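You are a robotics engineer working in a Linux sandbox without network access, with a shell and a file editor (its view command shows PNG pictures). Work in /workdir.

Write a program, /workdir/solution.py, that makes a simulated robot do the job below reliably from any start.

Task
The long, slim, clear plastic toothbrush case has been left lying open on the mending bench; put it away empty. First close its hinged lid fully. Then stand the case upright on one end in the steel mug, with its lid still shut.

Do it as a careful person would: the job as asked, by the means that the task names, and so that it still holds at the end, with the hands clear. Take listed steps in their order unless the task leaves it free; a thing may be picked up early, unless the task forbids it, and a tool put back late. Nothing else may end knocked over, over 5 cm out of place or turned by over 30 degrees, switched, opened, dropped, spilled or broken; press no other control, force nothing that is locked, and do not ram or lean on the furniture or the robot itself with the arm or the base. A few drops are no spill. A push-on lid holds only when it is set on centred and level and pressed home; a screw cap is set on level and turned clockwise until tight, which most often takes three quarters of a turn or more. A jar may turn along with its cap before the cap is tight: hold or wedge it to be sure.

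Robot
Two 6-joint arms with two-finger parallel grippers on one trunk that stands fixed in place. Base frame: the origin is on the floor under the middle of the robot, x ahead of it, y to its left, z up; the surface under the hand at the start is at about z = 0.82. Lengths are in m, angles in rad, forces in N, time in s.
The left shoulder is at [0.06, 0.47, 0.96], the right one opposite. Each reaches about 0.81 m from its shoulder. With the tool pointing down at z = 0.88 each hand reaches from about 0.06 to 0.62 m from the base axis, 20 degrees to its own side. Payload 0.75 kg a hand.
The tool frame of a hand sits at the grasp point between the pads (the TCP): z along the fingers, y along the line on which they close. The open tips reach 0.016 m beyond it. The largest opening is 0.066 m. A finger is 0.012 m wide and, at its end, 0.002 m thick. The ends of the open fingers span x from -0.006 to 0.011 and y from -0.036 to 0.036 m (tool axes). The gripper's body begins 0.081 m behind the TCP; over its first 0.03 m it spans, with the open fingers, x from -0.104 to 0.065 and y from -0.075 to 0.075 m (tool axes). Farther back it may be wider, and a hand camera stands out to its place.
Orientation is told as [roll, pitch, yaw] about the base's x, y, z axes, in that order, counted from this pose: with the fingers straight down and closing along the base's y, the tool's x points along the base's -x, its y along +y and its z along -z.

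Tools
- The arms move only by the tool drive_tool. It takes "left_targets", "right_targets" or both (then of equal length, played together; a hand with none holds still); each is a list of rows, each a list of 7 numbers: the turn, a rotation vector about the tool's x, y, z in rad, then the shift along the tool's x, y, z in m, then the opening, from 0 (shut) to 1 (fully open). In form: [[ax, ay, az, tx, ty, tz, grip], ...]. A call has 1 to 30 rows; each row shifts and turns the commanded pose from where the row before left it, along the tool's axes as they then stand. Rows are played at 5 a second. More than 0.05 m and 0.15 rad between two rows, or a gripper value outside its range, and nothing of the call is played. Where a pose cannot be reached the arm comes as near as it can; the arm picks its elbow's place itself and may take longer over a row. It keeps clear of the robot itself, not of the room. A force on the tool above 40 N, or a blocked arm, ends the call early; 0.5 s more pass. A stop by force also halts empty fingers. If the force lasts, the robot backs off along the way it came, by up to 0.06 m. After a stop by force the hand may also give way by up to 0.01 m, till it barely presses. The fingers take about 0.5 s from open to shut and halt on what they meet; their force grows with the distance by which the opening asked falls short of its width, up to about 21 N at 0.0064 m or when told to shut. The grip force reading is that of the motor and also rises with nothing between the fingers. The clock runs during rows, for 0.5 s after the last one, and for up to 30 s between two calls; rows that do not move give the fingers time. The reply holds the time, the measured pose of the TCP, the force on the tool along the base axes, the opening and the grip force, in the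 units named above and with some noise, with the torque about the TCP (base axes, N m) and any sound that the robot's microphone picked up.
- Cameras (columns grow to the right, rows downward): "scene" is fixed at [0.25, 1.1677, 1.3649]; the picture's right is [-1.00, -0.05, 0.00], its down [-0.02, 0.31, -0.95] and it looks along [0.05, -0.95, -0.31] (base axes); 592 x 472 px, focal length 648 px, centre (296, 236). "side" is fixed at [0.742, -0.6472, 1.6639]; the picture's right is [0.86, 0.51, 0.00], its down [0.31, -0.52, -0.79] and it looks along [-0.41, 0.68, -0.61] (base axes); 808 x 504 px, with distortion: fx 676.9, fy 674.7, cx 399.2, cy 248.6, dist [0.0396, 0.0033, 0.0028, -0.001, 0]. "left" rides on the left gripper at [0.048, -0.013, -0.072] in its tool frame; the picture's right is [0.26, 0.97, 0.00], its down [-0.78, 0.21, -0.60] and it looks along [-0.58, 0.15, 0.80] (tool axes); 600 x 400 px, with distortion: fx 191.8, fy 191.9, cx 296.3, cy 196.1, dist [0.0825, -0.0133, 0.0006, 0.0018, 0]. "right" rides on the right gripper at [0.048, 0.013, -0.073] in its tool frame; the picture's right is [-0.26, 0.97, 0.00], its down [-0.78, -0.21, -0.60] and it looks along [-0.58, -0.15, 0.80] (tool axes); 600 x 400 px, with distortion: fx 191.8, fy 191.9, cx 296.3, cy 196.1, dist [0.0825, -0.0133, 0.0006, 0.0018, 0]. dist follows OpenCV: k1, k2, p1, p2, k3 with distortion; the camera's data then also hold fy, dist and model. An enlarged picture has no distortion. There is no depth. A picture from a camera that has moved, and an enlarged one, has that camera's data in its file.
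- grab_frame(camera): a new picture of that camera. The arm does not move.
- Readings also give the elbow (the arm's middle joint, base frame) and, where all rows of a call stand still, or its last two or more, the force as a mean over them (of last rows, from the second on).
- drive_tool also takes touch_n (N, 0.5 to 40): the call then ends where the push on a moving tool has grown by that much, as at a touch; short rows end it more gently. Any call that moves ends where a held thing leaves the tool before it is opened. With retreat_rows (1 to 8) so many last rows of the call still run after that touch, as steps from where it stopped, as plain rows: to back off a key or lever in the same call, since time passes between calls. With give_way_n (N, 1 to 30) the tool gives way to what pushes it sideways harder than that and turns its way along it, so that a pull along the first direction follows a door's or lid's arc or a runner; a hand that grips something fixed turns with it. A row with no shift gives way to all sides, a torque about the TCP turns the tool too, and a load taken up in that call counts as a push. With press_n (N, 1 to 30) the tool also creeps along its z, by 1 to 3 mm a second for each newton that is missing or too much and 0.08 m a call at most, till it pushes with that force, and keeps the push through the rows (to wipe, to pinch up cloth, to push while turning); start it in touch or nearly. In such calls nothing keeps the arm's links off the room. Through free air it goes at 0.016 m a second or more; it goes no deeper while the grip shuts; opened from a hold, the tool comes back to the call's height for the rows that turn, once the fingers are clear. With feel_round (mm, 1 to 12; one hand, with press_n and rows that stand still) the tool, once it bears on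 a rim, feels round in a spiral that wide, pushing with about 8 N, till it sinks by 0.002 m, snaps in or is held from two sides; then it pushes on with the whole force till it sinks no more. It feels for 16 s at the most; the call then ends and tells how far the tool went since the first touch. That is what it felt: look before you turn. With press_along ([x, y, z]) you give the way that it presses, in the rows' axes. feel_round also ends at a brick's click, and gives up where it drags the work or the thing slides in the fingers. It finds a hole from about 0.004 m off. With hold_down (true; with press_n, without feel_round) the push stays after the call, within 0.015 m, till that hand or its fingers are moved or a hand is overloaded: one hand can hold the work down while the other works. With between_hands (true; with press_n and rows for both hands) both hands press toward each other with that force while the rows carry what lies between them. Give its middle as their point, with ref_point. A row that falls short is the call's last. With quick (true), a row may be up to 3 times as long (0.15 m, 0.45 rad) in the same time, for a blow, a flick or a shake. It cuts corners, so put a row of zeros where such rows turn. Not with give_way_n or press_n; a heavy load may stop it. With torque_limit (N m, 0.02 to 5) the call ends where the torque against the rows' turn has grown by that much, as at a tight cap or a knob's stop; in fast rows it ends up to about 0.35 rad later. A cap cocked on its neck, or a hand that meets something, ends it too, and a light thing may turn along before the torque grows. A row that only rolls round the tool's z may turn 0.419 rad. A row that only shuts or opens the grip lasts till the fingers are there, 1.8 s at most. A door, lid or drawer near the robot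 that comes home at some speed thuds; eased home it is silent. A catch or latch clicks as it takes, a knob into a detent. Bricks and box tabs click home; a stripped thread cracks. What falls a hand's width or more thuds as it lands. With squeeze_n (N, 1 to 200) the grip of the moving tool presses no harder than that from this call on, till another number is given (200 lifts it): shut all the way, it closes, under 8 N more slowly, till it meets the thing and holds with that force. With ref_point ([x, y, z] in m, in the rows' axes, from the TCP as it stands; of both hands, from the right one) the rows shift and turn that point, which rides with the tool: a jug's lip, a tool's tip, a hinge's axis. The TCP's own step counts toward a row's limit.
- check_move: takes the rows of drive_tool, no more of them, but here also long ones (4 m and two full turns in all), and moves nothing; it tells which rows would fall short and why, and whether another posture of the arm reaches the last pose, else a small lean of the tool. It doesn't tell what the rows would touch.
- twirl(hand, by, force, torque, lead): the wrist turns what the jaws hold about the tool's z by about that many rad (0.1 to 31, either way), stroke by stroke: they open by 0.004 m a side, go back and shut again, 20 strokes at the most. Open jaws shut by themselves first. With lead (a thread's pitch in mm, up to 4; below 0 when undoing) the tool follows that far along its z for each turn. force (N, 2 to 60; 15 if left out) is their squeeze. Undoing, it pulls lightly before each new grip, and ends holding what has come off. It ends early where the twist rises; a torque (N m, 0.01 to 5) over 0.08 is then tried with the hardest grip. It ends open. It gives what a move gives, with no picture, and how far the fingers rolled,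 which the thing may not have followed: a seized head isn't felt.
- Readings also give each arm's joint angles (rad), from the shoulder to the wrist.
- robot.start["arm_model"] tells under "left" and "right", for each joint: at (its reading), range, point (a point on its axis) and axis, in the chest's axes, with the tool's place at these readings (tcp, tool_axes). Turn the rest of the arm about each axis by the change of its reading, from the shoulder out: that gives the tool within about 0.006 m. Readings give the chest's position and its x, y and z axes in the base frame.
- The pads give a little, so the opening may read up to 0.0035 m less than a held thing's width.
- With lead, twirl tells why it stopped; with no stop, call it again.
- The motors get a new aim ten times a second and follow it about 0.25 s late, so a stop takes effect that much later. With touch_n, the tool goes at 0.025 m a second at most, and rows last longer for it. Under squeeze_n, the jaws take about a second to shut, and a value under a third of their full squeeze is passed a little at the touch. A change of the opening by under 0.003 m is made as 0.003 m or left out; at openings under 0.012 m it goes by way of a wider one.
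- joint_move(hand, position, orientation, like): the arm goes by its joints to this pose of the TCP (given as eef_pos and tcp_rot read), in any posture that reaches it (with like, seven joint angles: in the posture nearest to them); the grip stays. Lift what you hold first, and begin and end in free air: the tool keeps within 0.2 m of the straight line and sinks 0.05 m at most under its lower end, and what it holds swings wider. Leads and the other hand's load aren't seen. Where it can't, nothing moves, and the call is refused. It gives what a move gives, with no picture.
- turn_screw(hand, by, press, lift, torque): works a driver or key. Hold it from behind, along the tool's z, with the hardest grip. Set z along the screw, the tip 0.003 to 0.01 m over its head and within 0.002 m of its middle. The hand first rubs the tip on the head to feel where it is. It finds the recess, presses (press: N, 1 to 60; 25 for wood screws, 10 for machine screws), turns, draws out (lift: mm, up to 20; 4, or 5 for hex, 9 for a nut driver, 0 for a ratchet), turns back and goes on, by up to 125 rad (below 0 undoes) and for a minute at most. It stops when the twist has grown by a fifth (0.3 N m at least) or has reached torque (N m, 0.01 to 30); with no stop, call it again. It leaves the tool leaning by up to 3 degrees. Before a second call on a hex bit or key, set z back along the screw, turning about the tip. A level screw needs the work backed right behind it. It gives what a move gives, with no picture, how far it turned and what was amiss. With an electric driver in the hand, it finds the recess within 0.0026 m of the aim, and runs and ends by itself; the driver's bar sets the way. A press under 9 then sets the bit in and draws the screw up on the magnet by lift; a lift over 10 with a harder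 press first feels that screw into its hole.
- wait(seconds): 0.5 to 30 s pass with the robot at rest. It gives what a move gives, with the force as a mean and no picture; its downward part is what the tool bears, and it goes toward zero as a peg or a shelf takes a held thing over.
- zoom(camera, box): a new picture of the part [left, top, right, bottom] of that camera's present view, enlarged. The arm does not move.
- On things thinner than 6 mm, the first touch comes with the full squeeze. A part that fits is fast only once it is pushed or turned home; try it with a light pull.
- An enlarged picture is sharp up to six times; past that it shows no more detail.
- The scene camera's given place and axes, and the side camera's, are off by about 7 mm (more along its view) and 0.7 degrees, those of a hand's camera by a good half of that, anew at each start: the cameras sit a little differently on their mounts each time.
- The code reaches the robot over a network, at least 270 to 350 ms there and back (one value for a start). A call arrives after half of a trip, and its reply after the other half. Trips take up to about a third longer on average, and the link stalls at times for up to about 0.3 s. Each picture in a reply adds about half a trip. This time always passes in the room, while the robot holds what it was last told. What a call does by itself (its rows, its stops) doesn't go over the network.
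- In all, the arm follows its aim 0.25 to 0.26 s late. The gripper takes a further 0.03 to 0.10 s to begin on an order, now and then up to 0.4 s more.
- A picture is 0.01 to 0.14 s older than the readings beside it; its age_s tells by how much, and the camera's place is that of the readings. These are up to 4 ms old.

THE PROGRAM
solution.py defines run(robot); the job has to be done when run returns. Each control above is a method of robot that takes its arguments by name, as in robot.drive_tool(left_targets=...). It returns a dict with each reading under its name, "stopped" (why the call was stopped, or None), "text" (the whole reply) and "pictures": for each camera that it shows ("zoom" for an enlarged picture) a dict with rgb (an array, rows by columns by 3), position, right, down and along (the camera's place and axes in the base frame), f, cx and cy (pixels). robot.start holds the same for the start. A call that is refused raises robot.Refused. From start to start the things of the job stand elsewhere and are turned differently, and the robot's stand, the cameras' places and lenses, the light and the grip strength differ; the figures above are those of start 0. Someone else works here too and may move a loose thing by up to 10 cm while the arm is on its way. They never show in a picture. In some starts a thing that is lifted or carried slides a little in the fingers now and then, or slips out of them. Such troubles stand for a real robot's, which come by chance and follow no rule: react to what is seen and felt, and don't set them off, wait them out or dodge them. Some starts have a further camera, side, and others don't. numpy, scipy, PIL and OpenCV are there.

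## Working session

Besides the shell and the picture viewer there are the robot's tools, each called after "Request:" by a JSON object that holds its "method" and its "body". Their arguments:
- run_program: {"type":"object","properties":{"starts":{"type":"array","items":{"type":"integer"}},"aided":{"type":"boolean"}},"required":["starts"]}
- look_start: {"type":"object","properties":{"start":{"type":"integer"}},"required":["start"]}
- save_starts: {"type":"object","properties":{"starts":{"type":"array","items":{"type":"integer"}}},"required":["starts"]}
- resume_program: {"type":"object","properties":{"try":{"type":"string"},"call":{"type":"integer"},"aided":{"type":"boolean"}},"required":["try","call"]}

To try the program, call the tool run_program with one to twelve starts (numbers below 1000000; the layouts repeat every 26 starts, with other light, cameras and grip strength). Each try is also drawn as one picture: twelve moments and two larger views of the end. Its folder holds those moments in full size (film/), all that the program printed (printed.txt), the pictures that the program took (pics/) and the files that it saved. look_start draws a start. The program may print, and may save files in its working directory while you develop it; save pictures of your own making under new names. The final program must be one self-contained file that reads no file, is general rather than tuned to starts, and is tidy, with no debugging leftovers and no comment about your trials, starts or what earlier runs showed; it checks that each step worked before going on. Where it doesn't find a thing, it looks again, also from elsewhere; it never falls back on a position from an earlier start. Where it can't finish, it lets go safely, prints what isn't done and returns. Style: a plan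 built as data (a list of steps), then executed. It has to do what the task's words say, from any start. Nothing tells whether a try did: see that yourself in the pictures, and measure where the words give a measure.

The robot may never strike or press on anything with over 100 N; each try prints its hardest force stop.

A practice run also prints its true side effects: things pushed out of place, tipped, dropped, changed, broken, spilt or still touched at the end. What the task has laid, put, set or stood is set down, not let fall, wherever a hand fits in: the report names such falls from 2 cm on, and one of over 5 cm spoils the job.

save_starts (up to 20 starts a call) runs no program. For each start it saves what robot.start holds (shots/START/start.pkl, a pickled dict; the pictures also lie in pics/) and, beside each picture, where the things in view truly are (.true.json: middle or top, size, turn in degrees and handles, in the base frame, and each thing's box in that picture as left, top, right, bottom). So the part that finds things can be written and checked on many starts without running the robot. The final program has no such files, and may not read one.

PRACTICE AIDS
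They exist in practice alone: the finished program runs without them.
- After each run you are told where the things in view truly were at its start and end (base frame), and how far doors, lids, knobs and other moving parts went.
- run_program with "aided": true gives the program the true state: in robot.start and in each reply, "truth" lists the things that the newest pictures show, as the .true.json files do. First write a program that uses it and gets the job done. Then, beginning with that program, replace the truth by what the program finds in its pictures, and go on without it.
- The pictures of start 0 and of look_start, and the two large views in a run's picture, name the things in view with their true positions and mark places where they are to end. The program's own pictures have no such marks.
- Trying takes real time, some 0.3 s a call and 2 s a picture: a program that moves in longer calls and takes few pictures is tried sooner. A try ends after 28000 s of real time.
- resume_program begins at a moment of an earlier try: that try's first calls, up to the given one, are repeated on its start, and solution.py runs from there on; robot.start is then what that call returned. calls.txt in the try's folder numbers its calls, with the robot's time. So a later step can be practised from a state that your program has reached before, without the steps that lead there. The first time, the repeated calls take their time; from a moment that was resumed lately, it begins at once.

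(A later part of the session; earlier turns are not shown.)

Request:
{"method": "run_program", "body": {"starts": [26,28,31,32,33,34,35,36,37,39], "aided": true}}

```text
start 26: the program ran to its end; ended at 171 s after 112 calls; force stops 0; side effects: none; picture: runs/016_start26/film.png
truly, at the start (base frame, m): travel case lid middle [0.355, 0.033, 0.856], turned to 110.0 degrees (shut 0.0, open 110.0); toothbrush travel case middle [0.387, 0.029, 0.831], turned 83.0 degrees; steel mug middle [0.432, 0.257, 0.864], turned 66.0 degrees; thread tension dial middle [0.689, 0.155, 1.058], turned to 90.0 degrees (shut 0.0, open 180.0); bobbin middle [0.575, 0.36, 0.826], turned 90.0 degrees; spare bobbin middle [0.572, 0.4, 0.826], turned 90.0 degrees; denim patch middle [0.604, 0.227, 0.821], its own corners [[0.558, 0.289, 0.821], [0.563, 0.169, 0.822], [0.647, 0.166, 0.821], [0.642, 0.286, 0.821]], 100% lying open; sewing start button middle [0.697, 0.148, 1.01], slid to -0.0 (shut 0.0, open 0.003); toothbrush middle [0.451, -0.3, 0.828], turned 90.0 degrees; stitch length dial middle [0.684, -0.125, 1.053], turned to 60.0 degrees (shut 0.0, open 180.0); thread spool middle [0.575, 0.47, 0.845], turned 90.0 degrees; notions tray middle [0.595, -0.13, 0.83], turned -90.0 degrees; striped hem sample middle [0.603, 0.027, 0.821], its own corners [[0.57, 0.097, 0.822], [0.561, -0.032, 0.822], [0.634, -0.043, 0.821], [0.643, 0.087, 0.821]], 100% lying open; bobbin winder switch middle [0.642, 0.437, 0.872], slid to 0.0 (shut 0.0, open 0.014); needle bar middle [0.726, 0.142, 0.959], slid to 0.0 (shut 0.0, open 0.01); sewing machine power switch middle [0.687, -0.118, 0.92], slid to 0.0 (shut 0.0, open 0.014)
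truly, at the end (base frame, m): travel case lid middle [0.428, 0.272, 0.921], turned to 0.0 degrees (shut 0.0, open 110.0); toothbrush travel case middle [0.446, 0.281, 0.921], turned -104.0 degrees; steel mug middle [0.432, 0.257, 0.864], turned 67.0 degrees; toothbrush middle [0.451, -0.3, 0.828], turned 90.0 degrees
truly, parts that move: travel case lid turns from 0 (shut) to 110 (open) degrees: 110 at the start, -0 to 110 on the way, 0 at the end; thread tension dial turns from 0 (shut) to 180 (open) degrees: 90 at the start, 90 to 90 on the way, 90 at the end; sewing start button slides from 0 (shut) to 3 (open) mm: -0 at the start, -0 to -0 on the way, -0 at the end; stitch length dial turns from 0 (shut) to 180 (open) degrees: 60 at the start, 60 to 60 on the way, 60 at the end; bobbin winder switch slides from 0 (shut) to 14 (open) mm: 0 at the start, 0 to 0 on the way, 0 at the end; needle bar slides from 0 (shut) to 10 (open) mm: 0 at the start, 0 to 0 on the way, 0 at the end; sewing machine power switch slides from 0 (shut) to 14 (open) mm: 0 at the start, 0 to 0 on the way, 0 at the end; presser foot lever slides from 0 (shut) to 14 (open) mm: 0 at the start, 0 to 0 on the way, 0 at the end
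take: the case is not where it was
Done: the case is shut and stands in the mug.

start 28: the program ran to its end; ended at 248 s after 146 calls; force stops 0; side effects: none; picture: runs/016_start28/film.png
truly, at the start (base frame, m): travel case lid middle [0.468, -0.079, 0.856], turned to 110.0 degrees (shut 0.0, open 110.0); toothbrush travel case middle [0.444, -0.057, 0.831], turned -132.0 degrees; steel mug middle [0.374, 0.212, 0.864], turned -120.0 degrees; toothbrush middle [0.42, -0.263, 0.828], turned 90.0 degrees; thread tension dial middle [0.689, 0.155, 1.058], turned to 90.0 degrees (shut 0.0, open 180.0); sewing start button middle [0.697, 0.148, 1.01], slid to -0.0 (shut 0.0, open 0.003); denim patch middle [0.604, 0.227, 0.821], its own corners [[0.558, 0.289, 0.821], [0.563, 0.169, 0.822], [0.647, 0.166, 0.821], [0.642, 0.286, 0.821]], 100% lying open; striped hem sample middle [0.603, 0.027, 0.821], its own corners [[0.57, 0.097, 0.822], [0.561, -0.032, 0.822], [0.634, -0.043, 0.821], [0.643, 0.087, 0.821]], 100% lying open; bobbin middle [0.575, 0.36, 0.826], turned 90.0 degrees; stitch length dial middle [0.684, -0.125, 1.053], turned to 60.0 degrees (shut 0.0, open 180.0); thimble middle [0.563, -0.27, 0.831], turned 90.0 degrees; notions tray middle [0.595, -0.13, 0.83], turned -90.0 degrees; needle bar middle [0.726, 0.142, 0.959], slid to 0.0 (shut 0.0, open 0.01); spare bobbin middle [0.572, 0.4, 0.826], turned 90.0 degrees; brass button middle [0.59, -0.25, 0.824], turned 90.0 degrees
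truly, at the end (base frame, m): travel case lid middle [0.352, 0.189, 0.921], turned to 0.0 degrees (shut 0.0, open 110.0); toothbrush travel case middle [0.372, 0.192, 0.921], turned -134.0 degrees; steel mug middle [0.374, 0.212, 0.864], turned -120.0 degrees; toothbrush middle [0.42, -0.263, 0.828], turned 90.0 degrees
truly, parts that move: travel case lid turns from 0 (shut) to 110 (open) degrees: 110 at the start, -0 to 110 on the way, 0 at the end; thread tension dial turns from 0 (shut) to 180 (open) degrees: 90 at the start, 90 to 90 on the way, 90 at the end; sewing start button slides from 0 (shut) to 3 (open) mm: -0 at the start, -0 to -0 on the way, -0 at the end; stitch length dial turns from 0 (shut) to 180 (open) degrees: 60 at the start, 60 to 60 on the way, 60 at the end; needle bar slides from 0 (shut) to 10 (open) mm: 0 at the start, 0 to 0 on the way, 0 at the end; sewing machine power switch slides from 0 (shut) to 14 (open) mm: 0 at the start, 0 to 0 on the way, 0 at the end; ultrasonic start button slides from 0 (shut) to 3 (open) mm: -0 at the start, -0 to -0 on the way, -0 at the end; presser foot lever slides from 0 (shut) to 14 (open) mm: 0 at the start, 0 to 0 on the way, 0 at the end
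fold: the case is not where it was
erect: stopped in row 5 (left hand): the held thing left the tool; the commanded pose is now the measured one
check: the case is not in the mug
Done: the case is shut and stands in the mug.

start 31: the program ran to its end; ended at 241 s after 142 calls; force stops 0; side effects: none; picture: runs/016_start31/film.png
truly, at the start (base frame, m): travel case lid middle [0.417, 0.031, 0.856], turned to 110.0 degrees (shut 0.0, open 110.0); toothbrush travel case middle [0.426, 0.063, 0.831], turned 165.0 degrees; steel mug middle [0.469, 0.193, 0.864], turned -66.0 degrees; toothbrush middle [0.42, -0.234, 0.828], turned 90.0 degrees; stitch length dial middle [0.684, -0.175, 1.053], turned to 60.0 degrees (shut 0.0, open 180.0); thread tension dial middle [0.689, 0.105, 1.058], turned to 90.0 degrees (shut 0.0, open 180.0); striped hem sample middle [0.603, -0.023, 0.821], its own corners [[0.57, 0.047, 0.822], [0.561, -0.082, 0.822], [0.634, -0.093, 0.821], [0.643, 0.037, 0.821]], 100% lying open; notions tray middle [0.595, -0.18, 0.83], turned -90.0 degrees; sewing start button middle [0.697, 0.098, 1.01], slid to -0.0 (shut 0.0, open 0.003); bobbin middle [0.575, 0.31, 0.826], turned 90.0 degrees; spare bobbin middle [0.572, 0.35, 0.826], turned 90.0 degrees
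truly, at the end (base frame, m): travel case lid middle [0.464, 0.167, 0.921], turned to 0.0 degrees (shut 0.0, open 110.0); toothbrush travel case middle [0.484, 0.17, 0.921], turned -84.0 degrees; steel mug middle [0.469, 0.193, 0.864], turned -67.0 degrees; toothbrush middle [0.42, -0.234, 0.828], turned 90.0 degrees
truly, parts that move: travel case lid turns from 0 (shut) to 110 (open) degrees: 110 at the start, -0 to 110 on the way, 0 at the end; stitch length dial turns from 0 (shut) to 180 (open) degrees: 60 at the start, 60 to 60 on the way, 60 at the end; thread tension dial turns from 0 (shut) to 180 (open) degrees: 90 at the start, 90 to 90 on the way, 90 at the end; sewing start button slides from 0 (shut) to 3 (open) mm: -0 at the start, -0 to -0 on the way, -0 at the end; needle bar slides from 0 (shut) to 10 (open) mm: 0 at the start, 0 to 0 on the way, 0 at the end; presser foot lever slides from 0 (shut) to 14 (open) mm: 0 at the start, 0 to 0 on the way, 0 at the end; sewing machine power switch slides from 0 (shut) to 14 (open) mm: 0 at the start, 0 to 0 on the way, 0 at the end; ultrasonic start button slides from 0 (shut) to 3 (open) mm: -0 at the start, -0 to -0 on the way, -0 at the end
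fold: stopped in row 5 (right hand): the held thing left the tool; the commanded pose is now the measured one
take: the case is not where it was
Done: the case is shut and stands in the mug.

start 32: the program ran to its end; ended at 188 s after 111 calls; force stops 0; side effects: none; picture: runs/016_start32/film.png
truly, at the start (base frame, m): travel case lid middle [0.445, -0.046, 0.856], turned to 110.0 degrees (shut 0.0, open 110.0); toothbrush travel case middle [0.438, -0.078, 0.831], turned -13.0 degrees; steel mug middle [0.475, 0.123, 0.864], turned 144.0 degrees; toothbrush middle [0.42, -0.386, 0.828], turned 90.0 degrees; thread tension dial middle [0.689, 0.105, 1.058], turned to 90.0 degrees (shut 0.0, open 180.0); stitch length dial middle [0.684, -0.175, 1.053], turned to 60.0 degrees (shut 0.0, open 180.0); notions tray middle [0.595, -0.18, 0.83], turned -90.0 degrees; sewing start button middle [0.697, 0.098, 1.01], slid to -0.0 (shut 0.0, open 0.003); denim patch middle [0.603, 0.177, 0.821], its own corners [[0.558, 0.239, 0.821], [0.563, 0.119, 0.822], [0.647, 0.116, 0.821], [0.642, 0.236, 0.821]], 100% lying open; striped hem sample middle [0.603, -0.023, 0.821], its own corners [[0.57, 0.047, 0.822], [0.561, -0.082, 0.822], [0.634, -0.093, 0.821], [0.643, 0.037, 0.821]], 100% lying open; thimble middle [0.563, -0.32, 0.831], turned 90.0 degrees
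truly, at the end (base frame, m): travel case lid middle [0.443, 0.137, 0.921], turned to 0.0 degrees (shut 0.0, open 110.0); toothbrush travel case middle [0.464, 0.135, 0.921], turned 146.0 degrees; steel mug middle [0.475, 0.123, 0.864], turned 144.0 degrees; toothbrush middle [0.42, -0.386, 0.828], turned 90.0 degrees
truly, parts that move: travel case lid turns from 0 (shut) to 110 (open) degrees: 110 at the start, -0 to 110 on the way, 0 at the end; thread tension dial turns from 0 (shut) to 180 (open) degrees: 90 at the start, 90 to 90 on the way, 90 at the end; stitch length dial turns from 0 (shut) to 180 (open) degrees: 60 at the start, 60 to 60 on the way, 60 at the end; sewing start button slides from 0 (shut) to 3 (open) mm: -0 at the start, -0 to -0 on the way, -0 at the end; needle bar slides from 0 (shut) to 10 (open) mm: 0 at the start, 0 to 0 on the way, 0 at the end; sewing hand wheel turns from 0 (shut) to 360 (open) degrees: -0 at the start, -0 to -0 on the way, -0 at the end; sewing machine power switch slides from 0 (shut) to 14 (open) mm: 0 at the start, 0 to 0 on the way, 0 at the end; ultrasonic start button slides from 0 (shut) to 3 (open) mm: -0 at the start, -0 to -0 on the way, -0 at the end
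Done: the case is shut and stands in the mug.

start 33: the program ran to its end; ended at 180 s after 116 calls; force stops 0; side effects: none; picture: runs/016_start33/film.png
truly, at the start (base frame, m): travel case lid middle [0.445, 0.045, 0.856], turned to 110.0 degrees (shut 0.0, open 110.0); toothbrush travel case middle [0.424, 0.07, 0.831], turned -139.0 degrees; steel mug middle [0.486, 0.32, 0.864], turned -54.0 degrees; toothbrush middle [0.42, -0.215, 0.828], turned 90.0 degrees; stitch length dial middle [0.684, -0.125, 1.053], turned to 60.0 degrees (shut 0.0, open 180.0); thread tension dial middle [0.689, 0.155, 1.058], turned to 90.0 degrees (shut 0.0, open 180.0); notions tray middle [0.595, -0.13, 0.83], turned -90.0 degrees; bobbin middle [0.575, 0.36, 0.826], turned 90.0 degrees; striped hem sample middle [0.603, 0.027, 0.821], its own corners [[0.57, 0.097, 0.822], [0.561, -0.032, 0.822], [0.634, -0.043, 0.821], [0.643, 0.087, 0.821]], 100% lying open; spare bobbin middle [0.572, 0.4, 0.826], turned 90.0 degrees; sewing start button middle [0.697, 0.148, 1.01], slid to -0.0 (shut 0.0, open 0.003); denim patch middle [0.604, 0.227, 0.821], its own corners [[0.558, 0.289, 0.821], [0.563, 0.169, 0.822], [0.647, 0.166, 0.821], [0.642, 0.286, 0.821]], 100% lying open; thread spool middle [0.575, 0.47, 0.845], turned 90.0 degrees; sewing machine power switch middle [0.687, -0.118, 0.92], slid to 0.0 (shut 0.0, open 0.014)
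truly, at the end (base frame, m): travel case lid middle [0.487, 0.293, 0.921], turned to 0.0 degrees (shut 0.0, open 110.0); toothbrush travel case middle [0.505, 0.303, 0.921], turned -69.0 degrees; steel mug middle [0.487, 0.32, 0.864], turned -54.0 degrees; toothbrush middle [0.42, -0.215, 0.828], turned 90.0 degrees
truly, parts that move: travel case lid turns from 0 (shut) to 110 (open) degrees: 110 at the start, -0 to 110 on the way, 0 at the end; stitch length dial turns from 0 (shut) to 180 (open) degrees: 60 at the start, 60 to 60 on the way, 60 at the end; thread tension dial turns from 0 (shut) to 180 (open) degrees: 90 at the start, 90 to 90 on the way, 90 at the end; sewing start button slides from 0 (shut) to 3 (open) mm: -0 at the start, -0 to -0 on the way, -0 at the end; sewing machine power switch slides from 0 (shut) to 14 (open) mm: 0 at the start, 0 to 0 on the way, 0 at the end; needle bar slides from 0 (shut) to 10 (open) mm: 0 at the start, 0 to 0 on the way, 0 at the end; presser foot lever slides from 0 (shut) to 14 (open) mm: 0 at the start, 0 to 0 on the way, 0 at the end; bobbin winder switch slides from 0 (shut) to 14 (open) mm: 0 at the start, 0 to 0 on the way, 0 at the end
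take: the case is not where it was
Done: the case is shut and stands in the mug.

start 34: the program ran to its end; ended at 172 s after 115 calls; force stops 0; side effects: none; picture: runs/016_start34/film.png
truly, at the start (base frame, m): travel case lid middle [0.417, -0.33, 0.856], turned to 110.0 degrees (shut 0.0, open 110.0); toothbrush travel case middle [0.439, -0.306, 0.831], turned 138.0 degrees; steel mug middle [0.464, 0.059, 0.864], turned 169.0 degrees; toothbrush middle [0.47, -0.542, 0.828], turned 90.0 degrees; ultrasonic start button middle [0.632, -0.47, 0.873], slid to -0.0 (shut 0.0, open 0.003); thimble middle [0.613, -0.32, 0.831], turned 90.0 degrees; thread spool middle [0.625, 0.47, 0.845], turned 90.0 degrees
truly, at the end (base frame, m): travel case lid middle [0.44, 0.048, 0.921], turned to 0.0 degrees (shut 0.0, open 110.0); toothbrush travel case middle [0.443, 0.068, 0.921], turned -45.0 degrees; steel mug middle [0.464, 0.059, 0.864], turned 169.0 degrees
truly, parts that move: travel case lid turns from 0 (shut) to 110 (open) degrees: 110 at the start, -0 to 110 on the way, 0 at the end; ultrasonic start button slides from 0 (shut) to 3 (open) mm: -0 at the start, -0 to -0 on the way, -0 at the end; sewing machine power switch slides from 0 (shut) to 14 (open) mm: 0 at the start, 0 to 0 on the way, 0 at the end; stitch length dial turns from 0 (shut) to 180 (open) degrees: 60 at the start, 60 to 60 on the way, 60 at the end; sewing hand wheel turns from 0 (shut) to 360 (open) degrees: -0 at the start, -0 to -0 on the way, -0 at the end; kitchen scale tare button slides from 0 (shut) to 2 (open) mm: -0 at the start, -0 to -0 on the way, -0 at the end; thread tension dial turns from 0 (shut) to 180 (open) degrees: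 90 at the start, 90 to 90 on the way, 90 at the end; sewing start button slides from 0 (shut) to 3 (open) mm: -0 at the start, -0 to -0 on the way, -0 at the end
fold: the case is not where it was
Done: the case is shut and stands in the mug.

start 35: the program ran to its end; ended at 340 s after 179 calls; force stops 0; side effects: travel toothbrush was pushed out of place; picture: runs/016_start35/film.png
truly, at the start (base frame, m): travel case lid middle [0.423, -0.196, 0.856], turned to 110.0 degrees (shut 0.0, open 110.0); toothbrush travel case middle [0.434, -0.227, 0.831], turned 20.0 degrees; steel mug middle [0.479, 0.157, 0.864], turned -17.0 degrees; toothbrush middle [0.42, -0.42, 0.828], turned 90.0 degrees; thimble middle [0.563, -0.27, 0.831], turned 90.0 degrees; stitch length dial middle [0.684, -0.125, 1.053], turned to 60.0 degrees (shut 0.0, open 180.0); brass button middle [0.59, -0.25, 0.824], turned 90.0 degrees; ultrasonic start button middle [0.582, -0.42, 0.873], slid to -0.0 (shut 0.0, open 0.003); notions tray middle [0.595, -0.13, 0.83], turned -90.0 degrees; coat button middle [0.63, -0.225, 0.822], turned 90.0 degrees; sewing machine power switch middle [0.687, -0.118, 0.92], slid to 0.0 (shut 0.0, open 0.014); thread tension dial middle [0.689, 0.155, 1.058], turned to 90.0 degrees (shut 0.0, open 180.0); ultrasonic bath middle [0.655, -0.37, 0.878], turned -90.0 degrees; striped hem sample middle [0.603, 0.027, 0.821], its own corners [[0.57, 0.097, 0.822], [0.561, -0.032, 0.822], [0.634, -0.043, 0.821], [0.643, 0.087, 0.821]], 100% lying open; sewing start button middle [0.697, 0.148, 1.01], slid to -0.0 (shut 0.0, open 0.003); sewing hand wheel middle [0.765, -0.199, 1.035], turned to -0.0 degrees (shut 0.0, open 360.0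)
truly, at the end (base frame, m): travel case lid middle [0.501, 0.165, 0.921], turned to 0.0 degrees (shut 0.0, open 110.0); toothbrush travel case middle [0.507, 0.146, 0.921], turned -2.0 degrees; steel mug middle [0.48, 0.157, 0.864], turned -16.0 degrees; toothbrush middle [0.422, -0.481, 0.828], turned 86.0 degrees
truly, parts that move: travel case lid turns from 0 (shut) to 110 (open) degrees: 110 at the start, -0 to 110 on the way, 0 at the end; stitch length dial turns from 0 (shut) to 180 (open) degrees: 60 at the start, 60 to 60 on the way, 60 at the end; ultrasonic start button slides from 0 (shut) to 3 (open) mm: -0 at the start, -0 to -0 on the way, -0 at the end; sewing machine power switch slides from 0 (shut) to 14 (open) mm: 0 at the start, 0 to 0 on the way, 0 at the end; thread tension dial turns from 0 (shut) to 180 (open) degrees: 90 at the start, 90 to 90 on the way, 90 at the end; sewing start button slides from 0 (shut) to 3 (open) mm: -0 at the start, -0 to -0 on the way, -0 at the end; sewing hand wheel turns from 0 (shut) to 360 (open) degrees: -0 at the start, -0 to -0 on the way, -0 at the end; needle bar slides from 0 (shut) to 10 (open) mm: 0 at the start, 0 to 0 on the way, 0 at the end
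fold: the case is not where it was
fold: the case is not where it was
fold: the case is not where it was
fold: the case is not where it was
Done: the case is shut and stands in the mug.

start 36: the program ran to its end; ended at 182 s after 113 calls; force stops 0; side effects: none; picture: runs/016_start36/film.png
truly, at the start (base frame, m): travel case lid middle [0.432, -0.174, 0.856], turned to 110.0 degrees (shut 0.0, open 110.0); toothbrush travel case middle [0.461, -0.158, 0.831], turned 119.0 degrees; steel mug middle [0.37, 0.028, 0.864], turned 52.0 degrees; stitch length dial middle [0.684, -0.225, 1.053], turned to 60.0 degrees (shut 0.0, open 180.0); thimble middle [0.563, -0.37, 0.831], turned 90.0 degrees; notions tray middle [0.595, -0.23, 0.83], turned -90.0 degrees; brass button middle [0.59, -0.35, 0.824], turned 90.0 degrees; toothbrush middle [0.42, -0.52, 0.828], turned 90.0 degrees; sewing machine power switch middle [0.687, -0.218, 0.92], slid to 0.0 (shut 0.0, open 0.014); thread tension dial middle [0.689, 0.055, 1.058], turned to 90.0 degrees (shut 0.0, open 180.0); coat button middle [0.63, -0.325, 0.822], turned 90.0 degrees; sewing start button middle [0.697, 0.048, 1.01], slid to -0.0 (shut 0.0, open 0.003); striped hem sample middle [0.603, -0.073, 0.821], its own corners [[0.57, -0.003, 0.822], [0.561, -0.132, 0.822], [0.634, -0.143, 0.821], [0.643, -0.013, 0.821]], 100% lying open; denim patch middle [0.604, 0.127, 0.821], its own corners [[0.558, 0.189, 0.821], [0.563, 0.069, 0.822], [0.647, 0.066, 0.821], [0.642, 0.186, 0.821]], 100% lying open; ultrasonic start button middle [0.582, -0.52, 0.873], slid to -0.0 (shut 0.0, open 0.003); sewing hand wheel middle [0.765, -0.299, 1.035], turned to -0.0 degrees (shut 0.0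, open 360.0)
truly, at the end (base frame, m): travel case lid middle [0.372, 0.043, 0.921], turned to 0.0 degrees (shut 0.0, open 110.0); toothbrush travel case middle [0.391, 0.049, 0.921], turned 62.0 degrees; steel mug middle [0.37, 0.028, 0.864], turned 52.0 degrees; toothbrush middle [0.42, -0.52, 0.828], turned 90.0 degrees
truly, parts that move: travel case lid turns from 0 (shut) to 110 (open) degrees: 110 at the start, -0 to 110 on the way, 0 at the end; stitch length dial turns from 0 (shut) to 180 (open) degrees: 60 at the start, 60 to 60 on the way, 60 at the end; sewing machine power switch slides from 0 (shut) to 14 (open) mm: 0 at the start, 0 to 0 on the way, 0 at the end; thread tension dial turns from 0 (shut) to 180 (open) degrees: 90 at the start, 90 to 90 on the way, 90 at the end; sewing start button slides from 0 (shut) to 3 (open) mm: -0 at the start, -0 to -0 on the way, -0 at the end; ultrasonic start button slides from 0 (shut) to 3 (open) mm: -0 at the start, -0 to -0 on the way, -0 at the end; sewing hand wheel turns from 0 (shut) to 360 (open) degrees: -0 at the start, -0 to -0 on the way, -0 at the end; needle bar slides from 0 (shut) to 10 (open) mm: 0 at the start, 0 to 0 on the way, 0 at the end
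fold: the case is not where it was
Done: the case is shut and stands in the mug.

start 37: the program ran to its end; ended at 158 s after 104 calls; force stops 0; side effects: none; picture: runs/016_start37/film.png
truly, at the start (base frame, m): travel case lid middle [0.36, -0.266, 0.856], turned to 110.0 degrees (shut 0.0, open 110.0); toothbrush travel case middle [0.392, -0.259, 0.831], turned 103.0 degrees; steel mug middle [0.356, 0.066, 0.864], turned -85.0 degrees; thread spool middle [0.575, 0.47, 0.845], turned 90.0 degrees; thread spool middle [0.575, 0.42, 0.845], turned 90.0 degrees; toothbrush middle [0.42, -0.492, 0.828], turned 90.0 degrees; cloth-wrapped button blank middle [0.585, 0.532, 0.828], turned 90.0 degrees; bobbin winder switch middle [0.642, 0.387, 0.872], slid to 0.0 (shut 0.0, open 0.014); cloth-wrapped button blank middle [0.585, 0.568, 0.828], turned 90.0 degrees; spare bobbin middle [0.572, 0.35, 0.826], turned 90.0 degrees; cloth-wrapped button blank middle [0.62, 0.532, 0.828], turned 90.0 degrees; press ram middle [0.655, 0.69, 0.95], slid to -0.0 (shut 0.0, open 0.058); bobbin middle [0.575, 0.31, 0.826], turned 90.0 degrees; blanks tray middle [0.62, 0.55, 0.827], turned 0.0 degrees; cloth-wrapped button blank middle [0.62, 0.568, 0.828], turned 90.0 degrees; ultrasonic start button middle [0.582, -0.47, 0.873], slid to -0.0 (shut 0.0, open 0.003)
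truly, at the end (base frame, m): travel case lid middle [0.343, 0.038, 0.921], turned to -0.0 degrees (shut 0.0, open 110.0); toothbrush travel case middle [0.362, 0.045, 0.921], turned -97.0 degrees; steel mug middle [0.356, 0.066, 0.864], turned -85.0 degrees; toothbrush middle [0.42, -0.492, 0.828], turned 90.0 degrees
truly, parts that move: travel case lid turns from 0 (shut) to 110 (open) degrees: 110 at the start, -0 to 110 on the way, -0 at the end; bobbin winder switch slides from 0 (shut) to 14 (open) mm: 0 at the start, 0 to 0 on the way, 0 at the end; press ram slides from 0 (shut) to 58 (open) mm: -0 at the start, -0 to -0 on the way, -0 at the end; ultrasonic start button slides from 0 (shut) to 3 (open) mm: -0 at the start, -0 to -0 on the way, -0 at the end; sewing machine power switch slides from 0 (shut) to 14 (open) mm: 0 at the start, 0 to 0 on the way, 0 at the end; stitch length dial turns from 0 (shut) to 180 (open) degrees: 60 at the start, 60 to 60 on the way, 60 at the end; sewing hand wheel turns from 0 (shut) to 360 (open) degrees: -0 at the start, -0 to -0 on the way, -0 at the end; sewing start button slides from 0 (shut) to 3 (open) mm: -0 at the start, -0 to -0 on the way, -0 at the end
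Done: the case is shut and stands in the mug.

start 39: the program ran to its end; ended at 179 s after 122 calls; force stops 0; side effects: none; picture: runs/016_start39/film.png
truly, at the start (base frame, m): travel case lid middle [0.414, -0.221, 0.856], turned to 110.0 degrees (shut 0.0, open 110.0); toothbrush travel case middle [0.382, -0.216, 0.831], turned -99.0 degrees; steel mug middle [0.491, -0.016, 0.864], turned 30.0 degrees; thread spool middle [0.575, 0.42, 0.845], turned 90.0 degrees; stitch length dial middle [0.684, -0.225, 1.053], turned to 60.0 degrees (shut 0.0, open 180.0); thimble middle [0.563, -0.37, 0.831], turned 90.0 degrees; thread spool middle [0.575, 0.37, 0.845], turned 90.0 degrees; cloth-wrapped button blank middle [0.585, 0.482, 0.828], turned 90.0 degrees; cloth-wrapped button blank middle [0.585, 0.518, 0.828], turned 90.0 degrees; brass button middle [0.59, -0.35, 0.824], turned 90.0 degrees; ultrasonic start button middle [0.582, -0.52, 0.873], slid to -0.0 (shut 0.0, open 0.003); press ram middle [0.655, 0.64, 0.95], slid to -0.0 (shut 0.0, open 0.058); cloth-wrapped button blank middle [0.62, 0.482, 0.828], turned 90.0 degrees; toothbrush middle [0.42, -0.571, 0.828], turned 90.0 degrees; cloth-wrapped button blank middle [0.62, 0.518, 0.828], turned 90.0 degrees; blanks tray middle [0.62, 0.5, 0.827], turned 0.0 degrees
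truly, at the end (base frame, m): travel case lid middle [0.502, -0.009, 0.921], turned to 0.0 degrees (shut 0.0, open 110.0); toothbrush travel case middle [0.521, -0.003, 0.921], turned -145.0 degrees; steel mug middle [0.491, -0.016, 0.864], turned 30.0 degrees
truly, parts that move: travel case lid turns from 0 (shut) to 110 (open) degrees: 110 at the start, -0 to 110 on the way, 0 at the end; stitch length dial turns from 0 (shut) to 180 (open) degrees: 60 at the start, 60 to 60 on the way, 60 at the end; ultrasonic start button slides from 0 (shut) to 3 (open) mm: -0 at the start, -0 to -0 on the way, -0 at the end; press ram slides from 0 (shut) to 58 (open) mm: -0 at the start, -0 to -0 on the way, -0 at the end; bobbin winder switch slides from 0 (shut) to 14 (open) mm: 0 at the start, 0 to 0 on the way, 0 at the end; sewing machine power switch slides from 0 (shut) to 14 (open) mm: 0 at the start, 0 to 0 on the way, 0 at the end; sewing start button slides from 0 (shut) to 3 (open) mm: -0 at the start, -0 to -0 on the way, -0 at the end; needle bar slides from 0 (shut) to 10 (open) mm: 0 at the start, 0 to 0 on the way, 0 at the end
take: the case has slid in the fingers
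Done: the case is shut and stands in the mug.
```

```bash
cd /workdir; ls; ls runs | tail -30; cat runs/016_start35/trace.txt | cut -c1-220 | head -150
```

```text
addskew.py
build.sh
cal.py
cal2.py
cal3.py
cal4.py
camerr.py
chk.py
ev.py
ev2.py
ev3.py
ev4.py
ev5.py
ev6.py
final.py
folds.py
last.sh
lg.py
mont.py
old
pics
runs
shots
solution.py
src
start0
summ.py
t.py
t10.py
t11.py
t12.py
t13.py
t14.py
t2.py
t3.py
t4.py
t5.py
t6.py
t7.py
t8.py
t9.py
tplan.py
tv.py
v
013_start4
013_start5
013_start6
013_start7
013_start8
014_start1
014_start14
014_start15
014_start16
014_start3
014_start4
015_start17
015_start18
015_start19
015_start20
015_start21
015_start22
015_start23
015_start24
015_start25
016_start26
016_start28
016_start31
016_start32
016_start33
016_start34
016_start35
016_start36
016_start37
016_start39
CALIBRATE
 #0 mounting_error [ 1.7199  0.0314 -2.4861] 0.1s
 #1 mounting_error [ 4.8079 -0.0014 -1.576 ] 0.1s
UNFOLD
   JUMP r [210 -300 1140] -> [211 -298 1139] time: 4.2
   5.7 r 1 [210 -298 1139] lag [-1 1 -0] F [0 4 1] w 0.0 | [434 -227 831] y20.0 t0 lid 110.0 mug [501 150] 
   JUMP l [210 300 1140] -> [211 298 1140] time: 8.4
   9.5 l 1 [210 298 1139] lag [-0 1 -1] F [0 -4 2] w 0.0 | [434 -227 831] y20.0 t0 lid 110.0 mug [501 150] 
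SURVEY
 #5 find_case 0.85 0.410 -0.213 z-14 y21 op127 b22 r-0 p1 2.5s
 #5 find_case 0.78 0.436 -0.242 z-7 y18 op111 b22 r0 p0 2.5s
 #5 find_case 0.60 0.498 -0.757 z+9 y-10 op83 b11 r-15 p1 4.0s
 #5 find_case 0.96 0.427 -0.238 z-17 y20 op111 b22 r-1 p-1 3.1s
 #5 consensus 2.25 0.424 -0.230 z-17 y20 op111 b22 r-1 p-1 0.0s
 #5 find_mug 0.69 [0.498 0.155 0.908] 0.2s
 #5 front_edge 0.31200000000000017 0.0s
LOCATE
   26.7 r 9 [369 -250 944] lag [0 0 2] F [-10 -6 -1] w 0.0658 | [434 -227 831] y20.0 t0 lid 110.0 mug [501 150] 
 #6 find_case 0.66 0.432 -0.235 z-4 y18 op110 b22 r-1 p2 5.6s
   33.9 r 1 [377 -252 942] lag [0 0 1] F [-10 -7 -3] w 0.0658 | [434 -227 831] y20.0 t0 lid 110.0 mug [501 150] 
 #7 find_case 0.65 0.432 -0.234 z-4 y18 op111 b22 r-1 p2 5.5s
   42.5 r 8 [410 -288 942] lag [-1 0 1] F [-10 -4 -1] w 0.0658 | [434 -227 831] y20.0 t0 lid 110.0 mug [501 150] 
 #8 find_case 0.76 0.429 -0.227 z-7 y20 op122 b22 r0 p3 3.4s
FOLD
   49.5 r 9 [416 -188 919] lag [1 1 2] F [-12 -12 -2] w 0.0658 | [434 -227 831] y20.0 t0 lid 110.0 mug [501 150] 
 #9 track 0.64 0.439 -0.236 z-6 y18 op118 b22 r1 p2
   51.6 r 2 [428 -197 921] lag [1 0 3] F [-12 -10 -1] w 0.0658 | [434 -227 831] y20.0 t0 lid 110.0 mug [501 150] 
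 #10 track 0.63 0.441 -0.235 z-8 y18 op120 b22 r2 p2
   53.9 r 3 [430 -202 889] lag [1 -1 1] F [1 3 5] w 0.0658 | [434 -227 831] y20.0 t0 lid 110.0 mug [501 150] 
 #11 track 0.59 0.449 -0.235 z-11 y18 op125 b22 r2 p2
   56.0 r 2 [440 -202 873] lag [2 0 2] F [-12 -9 1] w 0.0658 | [434 -227 831] y20.0 t0 lid 110.0 mug [501 150] 
 #12 track 0.56 0.450 -0.235 z-11 y18 op128 b22 r2 p2
   58.2 r 2 [440 -205 860] lag [1 -0 2] F [1 2 6] w 0.0658 | [434 -227 831] y20.0 t0 lid 110.0 mug [501 150] 
 #13 track 0.54 0.463 -0.234 z-14 y18 op134 b22 r2 p2
   60.5 r 3 [454 -203 856] lag [1 0 2] F [-14 -10 0] w 0.0658 | [434 -227 831] y20.0 t0 lid 110.0 mug [501 150] 
   61.9 r 1 [455 -203 856] lag [2 -0 2] F [-14 -10 0] w 0.0117 | [438 -236 839] y20.0 t27 lid 69.4 mug [501 150] 
   65.4 r 13 [471 -249 860] lag [1 2 4] F [-16 -2 5] w 0.012 | [450 -269 832] y21.0 t3 lid 37.2 mug [501 150] 
   67.5 r 1 [471 -247 864] lag [0 3 8] F [-1 -1 4] w 0.0253 | [451 -272 835] y21.0 t15 lid 51.2 mug [501 150] 
   69.1 r 4 [479 -273 877] lag [1 -1 -3] F [-0 1 -9] w 0.026 | [460 -299 847] y21.0 t17 lid 52.2 mug [501 150] 
   70.8 r 4 [474 -260 908] lag [1 0 -3] F [2 -1 -6] w 0.066 | [458 -305 883] y7.0 t34 lid 92.2 mug [501 150] 
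 #14 track 0.11 0.493 -0.261 z-5 y18 op52 b22 r-0 p-2
SETBACK the case is not where it was
   72.5 r 1 [475 -261 910] lag [1 0 -2] F [2 -1 -7] w 0.066 | [453 -302 831] y9.0 t0 lid 94.1 mug [501 150] 
   74.2 r 4 [482 -284 972] lag [1 0 -2] F [1 1 -9] w 0.066 | [453 -302 831] y9.0 t0 lid 94.1 mug [501 150] 
LOCATE
   76.3 r 6 [414 -265 927] lag [0 1 -2] F [13 8 -0] w 0.066 | [453 -302 831] y9.0 t0 lid 94.1 mug [501 150] 
 #15 find_case 0.52 0.455 -0.306 z-2 y7 op92 b22 r-2 p4 4.6s
   82.7 r 2 [399 -306 927] lag [2 1 -2] F [12 7 -0] w 0.066 | [453 -302 831] y9.0 t0 lid 94.1 mug [501 150] 
 #16 find_case 0.64 0.450 -0.307 z-4 y8 op97 b22 r0 p1 4.8s
   90.7 r 9 [419 -350 929] lag [1 0 -0] F [-11 -2 -1] w 0.066 | [453 -302 831] y9.0 t0 lid 94.1 mug [501 150] 
 #17 find_case 0.60 0.450 -0.304 z+2 y9 op86 b22 r0 p3 4.9s
   99.6 r 13 [495 -337 930] lag [1 1 2] F [-16 -2 -3] w 0.066 | [453 -302 831] y9.0 t0 lid 94.1 mug [501 150] 
 #18 find_case 0.62 0.451 -0.299 z+2 y7 op81 b22 r1 p1 5.5s
FOLD
   111.0 r 21 [448 -288 920] lag [1 -1 -3] F [16 6 -1] w 0.066 | [453 -302 831] y9.0 t0 lid 94.1 mug [501 150] 
 #19 track 0.46 0.462 -0.303 z-1 y8 op97 b22 r0 p1
SETBACK the case is not where it was
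   113.0 r 1 [448 -287 921] lag [0 -1 -3] F [16 7 -2] w 0.066 | [453 -302 831] y9.0 t0 lid 94.1 mug [501 150] 
   114.6 r 4 [450 -290 992] lag [2 -0 -2] F [1 2 -8] w 0.066 | [453 -302 831] y9.0 t0 lid 94.1 mug [501 150] 
LOCATE
   116.2 r 3 [394 -315 937] lag [1 -0 -1] F [12 6 -1] w 0.066 | [453 -302 831] y9.0 t0 lid 94.1 mug [501 150] 
 #20 find_case 0.61 0.450 -0.307 z-4 y8 op97 b22 r0 p2 4.8s
   122.6 r 1 [393 -315 936] lag [0 -0 -1] F [11 6 0] w 0.066 | [453 -302 831] y9.0 t0 lid 94.1 mug [501 150] 
 #21 find_case 0.60 0.450 -0.307 z-4 y8 op97 b22 r0 p2 5.1s
   130.7 r 8 [420 -356 938] lag [1 0 1] F [-12 -2 -2] w 0.066 | [453 -302 831] y9.0 t0 lid 94.1 mug [501 150] 
 #22 find_case 0.61 0.449 -0.303 z+1 y9 op85 b22 r0 p3 5.6s
   140.4 r 13 [495 -344 939] lag [1 -1 1] F [-16 -3 -4] w 0.066 | [453 -302 831] y9.0 t0 lid 94.1 mug [501 150] 
 #23 find_case 0.66 0.451 -0.299 z+2 y7 op83 b22 r0 p1 5.6s
FOLD
   152.0 r 21 [451 -299 925] lag [-0 -1 -3] F [17 4 -1] w 0.066 | [453 -302 831] y9.0 t0 lid 94.1 mug [501 150] 
 #24 track 0.56 0.452 -0.303 z+3 y8 op94 b22 r-0 p1
   154.3 r 3 [451 -288 933] lag [1 -0 2] F [-14 -6 -2] w 0.066 | [453 -302 831] y9.0 t0 lid 94.1 mug [501 150] 
 #25 track 0.50 0.462 -0.303 z+2 y8 op95 b22 r-0 p1
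   156.7 r 3 [461 -283 904] lag [2 -0 2] F [-12 -5 1] w 0.066 | [408 -306 831] y5.0 t0 lid 94.1 mug [501 150] 
 #26 track 0.41 0.463 -0.305 z+1 y3 op97 b22 r0 p1
SETBACK the case is not where it was
   158.6 r 1 [462 -283 904] lag [3 0 1] F [-10 -4 1] w 0.066 | [395 -307 831] y4.0 t0 lid 94.2 mug [501 150] 
   160.2 r 4 [462 -288 970] lag [2 -1 -2] F [1 2 -9] w 0.066 | [395 -307 831] y4.0 t0 lid 94.2 mug [501 150] 
LOCATE
   161.7 r 3 [406 -310 942] lag [2 0 -1] F [14 6 0] w 0.066 | [395 -307 831] y4.0 t0 lid 94.2 mug [501 150] 
 #27 find_case 0.79 0.388 -0.311 z-0 y3 op96 b22 r-0 p1 3.2s
   166.9 r 3 [331 -314 941] lag [2 1 -3] F [12 7 1] w 0.066 | [395 -307 831] y4.0 t0 lid 94.2 mug [501 150] 
 #28 find_case 0.84 0.392 -0.314 z-3 y3 op96 b22 r-0 p2 3.3s
FOLD
   172.7 r 3 [392 -295 926] lag [1 -0 1] F [-11 -5 -1] w 0.066 | [395 -307 831] y4.0 t0 lid 94.2 mug [501 150] 
 #29 track 0.77 0.395 -0.312 z-7 y3 op101 b22 r-0 p2
   174.6 r 1 [396 -287 922] lag [2 0 1] F [-12 -6 -1] w 0.066 | [395 -307 831] y4.0 t0 lid 94.2 mug [501 150] 
 #30 track 0.79 0.398 -0.314 z-8 y3 op102 b22 r0 p1
   176.8 r 3 [397 -288 892] lag [0 -1 1] F [2 0 6] w 0.066 | [395 -307 831] y4.0 t0 lid 94.2 mug [501 150] 
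 #31 track 0.73 0.403 -0.315 z-8 y3 op104 b22 r0 p2
   178.9 r 2 [404 -287 879] lag [3 0 3] F [-10 -7 1] w 0.066 | [395 -307 831] y4.0 t0 lid 94.2 mug [501 150] 
 #32 track 0.71 0.412 -0.317 z-13 y2 op107 b22 r0 p3
   181.1 r 2 [414 -288 861] lag [3 0 3] F [-10 -7 2] w 0.066 | [395 -307 831] y4.0 t0 lid 94.2 mug [501 150] 
 #33 track 0.68 0.414 -0.319 z-13 y3 op113 b22 r-0 p2
   183.0 r 1 [415 -288 859] lag [3 0 1] F [-11 -8 1] w 0.066 | [395 -307 831] y4.0 t0 lid 94.2 mug [501 150] 
   184.4 r 1 [415 -289 859] lag [3 0 1] F [-10 -9 1] w 0.0115 | [395 -313 831] y4.0 t1 lid 94.2 mug [501 150] 
   187.7 r 12 [420 -333 862] lag [2 3 4] F [1 2 9] w 0.0115 | [400 -347 831] y5.0 t0 lid 38.9 mug [501 150] 
   189.4 r 1 [421 -331 865] lag [3 5 8] F [-3 2 5] w 0.0248 | [400 -349 832] y5.0 t3 lid 39.0 mug [501 150] 
   191.0 r 4 [421 -360 878] lag [2 -0 -3] F [0 2 -10] w 0.0258 | [359 -372 839] y3.0 t31 lid 39.1 mug [501 150] 
   192.7 r 4 [421 -348 910] lag [2 -1 -2] F [2 -1 -8] w 0.0658 | [360 -373 831] y12.0 t0 lid 39.2 mug [501 150] 
 #34 track 0.19 0.424 -0.358 z-4 y11 op67 b22 r0 p2
SETBACK the case is not where it was
   194.7 r 1 [421 -348 912] lag [3 -1 -1] F [4 -0 -7] w 0.0658 | [360 -373 831] y12.0 t0 lid 39.2 mug [501 150] 
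   196.3 r 4 [421 -373 974] lag [1 -1 -2] F [1 0 -8] w 0.0658 | [360 -373 831] y12.0 t0 lid 39.2 mug [501 150] 
LOCATE
   198.5 r 6 [359 -338 928] lag [-1 -1 -2] F [13 5 -0] w 0.0658 | [360 -373 831] y12.0 t0 lid 39.2 mug [501 150] 
 #35 find_case 0.84 0.351 -0.383 z+1 y11 op61 b22 r-1 p1 3.1s
   203.6 r 3 [296 -392 930] lag [3 -0 -0] F [10 5 -1] w 0.0658 | [360 -373 831] y12.0 t0 lid 39.2 mug [501 150] 
 #36 find_case 0.74 0.372 -0.376 z-12 y11 op41 b22 r0 p1 5.5s
SWEEP
   211.7 r 6 [395 -390 925] lag [2 -2 1] F [-12 2 -0] w 0.0658 | [360 -373 831] y12.0 t0 lid 39.2 mug [501 150] 
 #37 track 0.98 0.355 -0.371 z+5 y11 op38 b22 r-0 p2
   213.8 r 2 [399 -377 930] lag [2 -1 1] F [-12 -0 -2] w 0.0658 | [360 -373 831] y12.0 t0 lid 39.2 mug [501 150] 
 #38 track 0.98 0.356 -0.370 z+4 y12 op39 b22 r1 p4
   215.9 r 1 [399 -375 930] lag [1 0 2] F [-11 -0 -0] w 0.0658 | [360 -373 831] y12.0 t0 lid 39.2 mug [501 150] 
   217.3 r 1 [400 -375 929] lag [2 0 2] F [-12 -0 -1] w 0.0 | [360 -373 831] y12.0 t0 lid 39.2 mug [501 150] 
   219.3 r 6 [394 -358 893] lag [0 -1 -0] F [2 -1 5] w 0.0 | [360 -373 831] y12.0 t0 lid 39.2 mug [501 150] 
   222.0 r 9 [398 -380 874] lag [-0 1 -1] F [9 -0 -4] w 0.0 | [361 -375 831] y11.0 t0 lid 6.0 mug [501 150] 
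   224.3 r 7 [399 -375 914] lag [1 -0 -1] F [2 1 -6] w 0.0 | [361 -375 831] y11.0 t0 lid 6.2 mug [501 150] 
   226.5 r 1 [399 -375 914] lag [1 -0 -1] F [3 0 0] w 0.066 | [361 -375 831] y11.0 t0 lid 6.2 mug [501 150] 
 #39 track 1.00 0.357 -0.375 z+2 y10 op5 b22 r0 p1
PRESS
   228.6 r 2 [360 -383 911] lag [2 -1 -2] F [13 2 -0] w 0.066 | [361 -375 831] y11.0 t0 lid 6.2 mug [501 150] 
 #40 track 0.91 0.357 -0.376 z+0 y10 op5 b22 r-0 p1
   231.0 r 3 [359 -386 881] lag [0 -1 -0] F [1 1 8] w 0.066 | [361 -375 831] y11.0 t0 lid 6.2 mug [501 150] 
 #41 track 0.91 0.360 -0.376 z-1 y10 op7 b22 r-0 p1
   232.9 r 1 [364 -385 881] lag [3 -1 -0] F [-10 -2 0] w 0.066 | [361 -375 831] y11.0 t0 lid 6.2 mug [501 150] 
   234.3 r 1 [365 -384 881] lag [3 -0 -0] F [-9 -2 1] w 0.0099 | [361 -375 831] y11.0 t0 lid 6.2 mug [501 150] 
   236.0 r 4 [363 -386 872] lag [1 -0 4] F [-3 -1 20] w 0.0097 | [361 -375 831] y11.0 t0 lid -0.0 mug [501 150] ['heard: click']
   237.6 r 4 [364 -390 895] lag [2 -0 -2] F [2 2 -10] w 0.0099 | [362 -375 831] y11.0 t0 lid -0.0 mug [501 150] 
RELAY
   240.1 r 6 [361 -377 916] lag [1 -1 2] F [-8 -4 1] w 0.0655 | [362 -375 831] y11.0 t0 lid -0.0 mug [501 150] 
 #42 track 0.88 0.355 -0.378 z+1 y10 op0 b22 r1 p0
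   242.4 r 3 [356 -378 887] lag [0 -1 0] F [2 -0 6] w 0.0655 | [362 -375 831] y11.0 t0 lid -0.0 mug [501 150] 
 #43 track 0.89 0.359 -0.376 z+1 y10 op0 b22 r2 p1
   244.6 r 2 [359 -376 866] lag [-0 0 0] F [1 -0 6] w 0.0655 | [362 -375 831] y11.0 t0 lid -0.0 mug [501 150] 
 #44 track 0.89 0.359 -0.376 z+1 y10 op0 b22 r2 p1
   246.9 r 2 [359 -376 846] lag [-0 0 0] F [1 1 6] w 0.0655 | [362 -375 831] y11.0 t0 lid -0.0 mug [501 150] 
 #45 track 0.80 0.362 -0.376 z+1 y10 op0 b22 r3 p1
   248.9 r 1 [364 -376 848] lag [2 -0 1] F [-12 -2 -0] w 0.0655 | [362 -375 831] y11.0 t0 lid -0.0 mug [501 150] 
   250.6 r 1 [365 -376 848] lag [2 -0 1] F [-5 -3 4] w 0.0347 | [362 -374 831] y11.0 t0 lid -0.0 mug [501 150] 
   254.9 r 17 [392 -95 876] lag [2 1 2] F [-12 -14 -1] w 0.0347 | [387 -87 860] y-34.0 t2 lid -0.0 mug [501 150] 
   256.4 r 3 [390 -96 862] lag [1 0 0] F [2 2 5] w 0.0347 | [386 -88 846] y-34.0 t2 lid -0.0 mug [501 150] 
   257.8 r 3 [391 -95 850] lag [1 1 0] F [2 2 7] w 0.0347 | [387 -87 834] y-34.0 t2 lid -0.0 mug [501 150] 
   259.1 r 2 [391 -95 848] lag [1 1 5] F [3 4 14] w 0.0347 | [387 -87 832] y-34.0 t2 lid -0.0 mug [501 150] 
   261.1 r 1 [391 -95 848] lag [1 1 5] F [3 3 2] w 0.0508 | [386 -87 831] y-34.0 t0 lid -0.0 mug [501 150] 
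   263.0 r 5 [391 -95 911] lag [1 1 -2] F [0 0 -8] w 0.0508 | [386 -87 831] y-34.0 t0 lid -0.0 mug [501 150] 
   264.4 r 3 [345 -61 940] lag [2 1 -1] F [0 1 -7] w 0.0658 | [386 -87 831] y-34.0 t0 lid -0.0 mug [501 150] 
 #46 find_case 0.91 0.387 -0.096 z+0 y-36 op0 b22 r-1 p0 3.1s
TAKE
```

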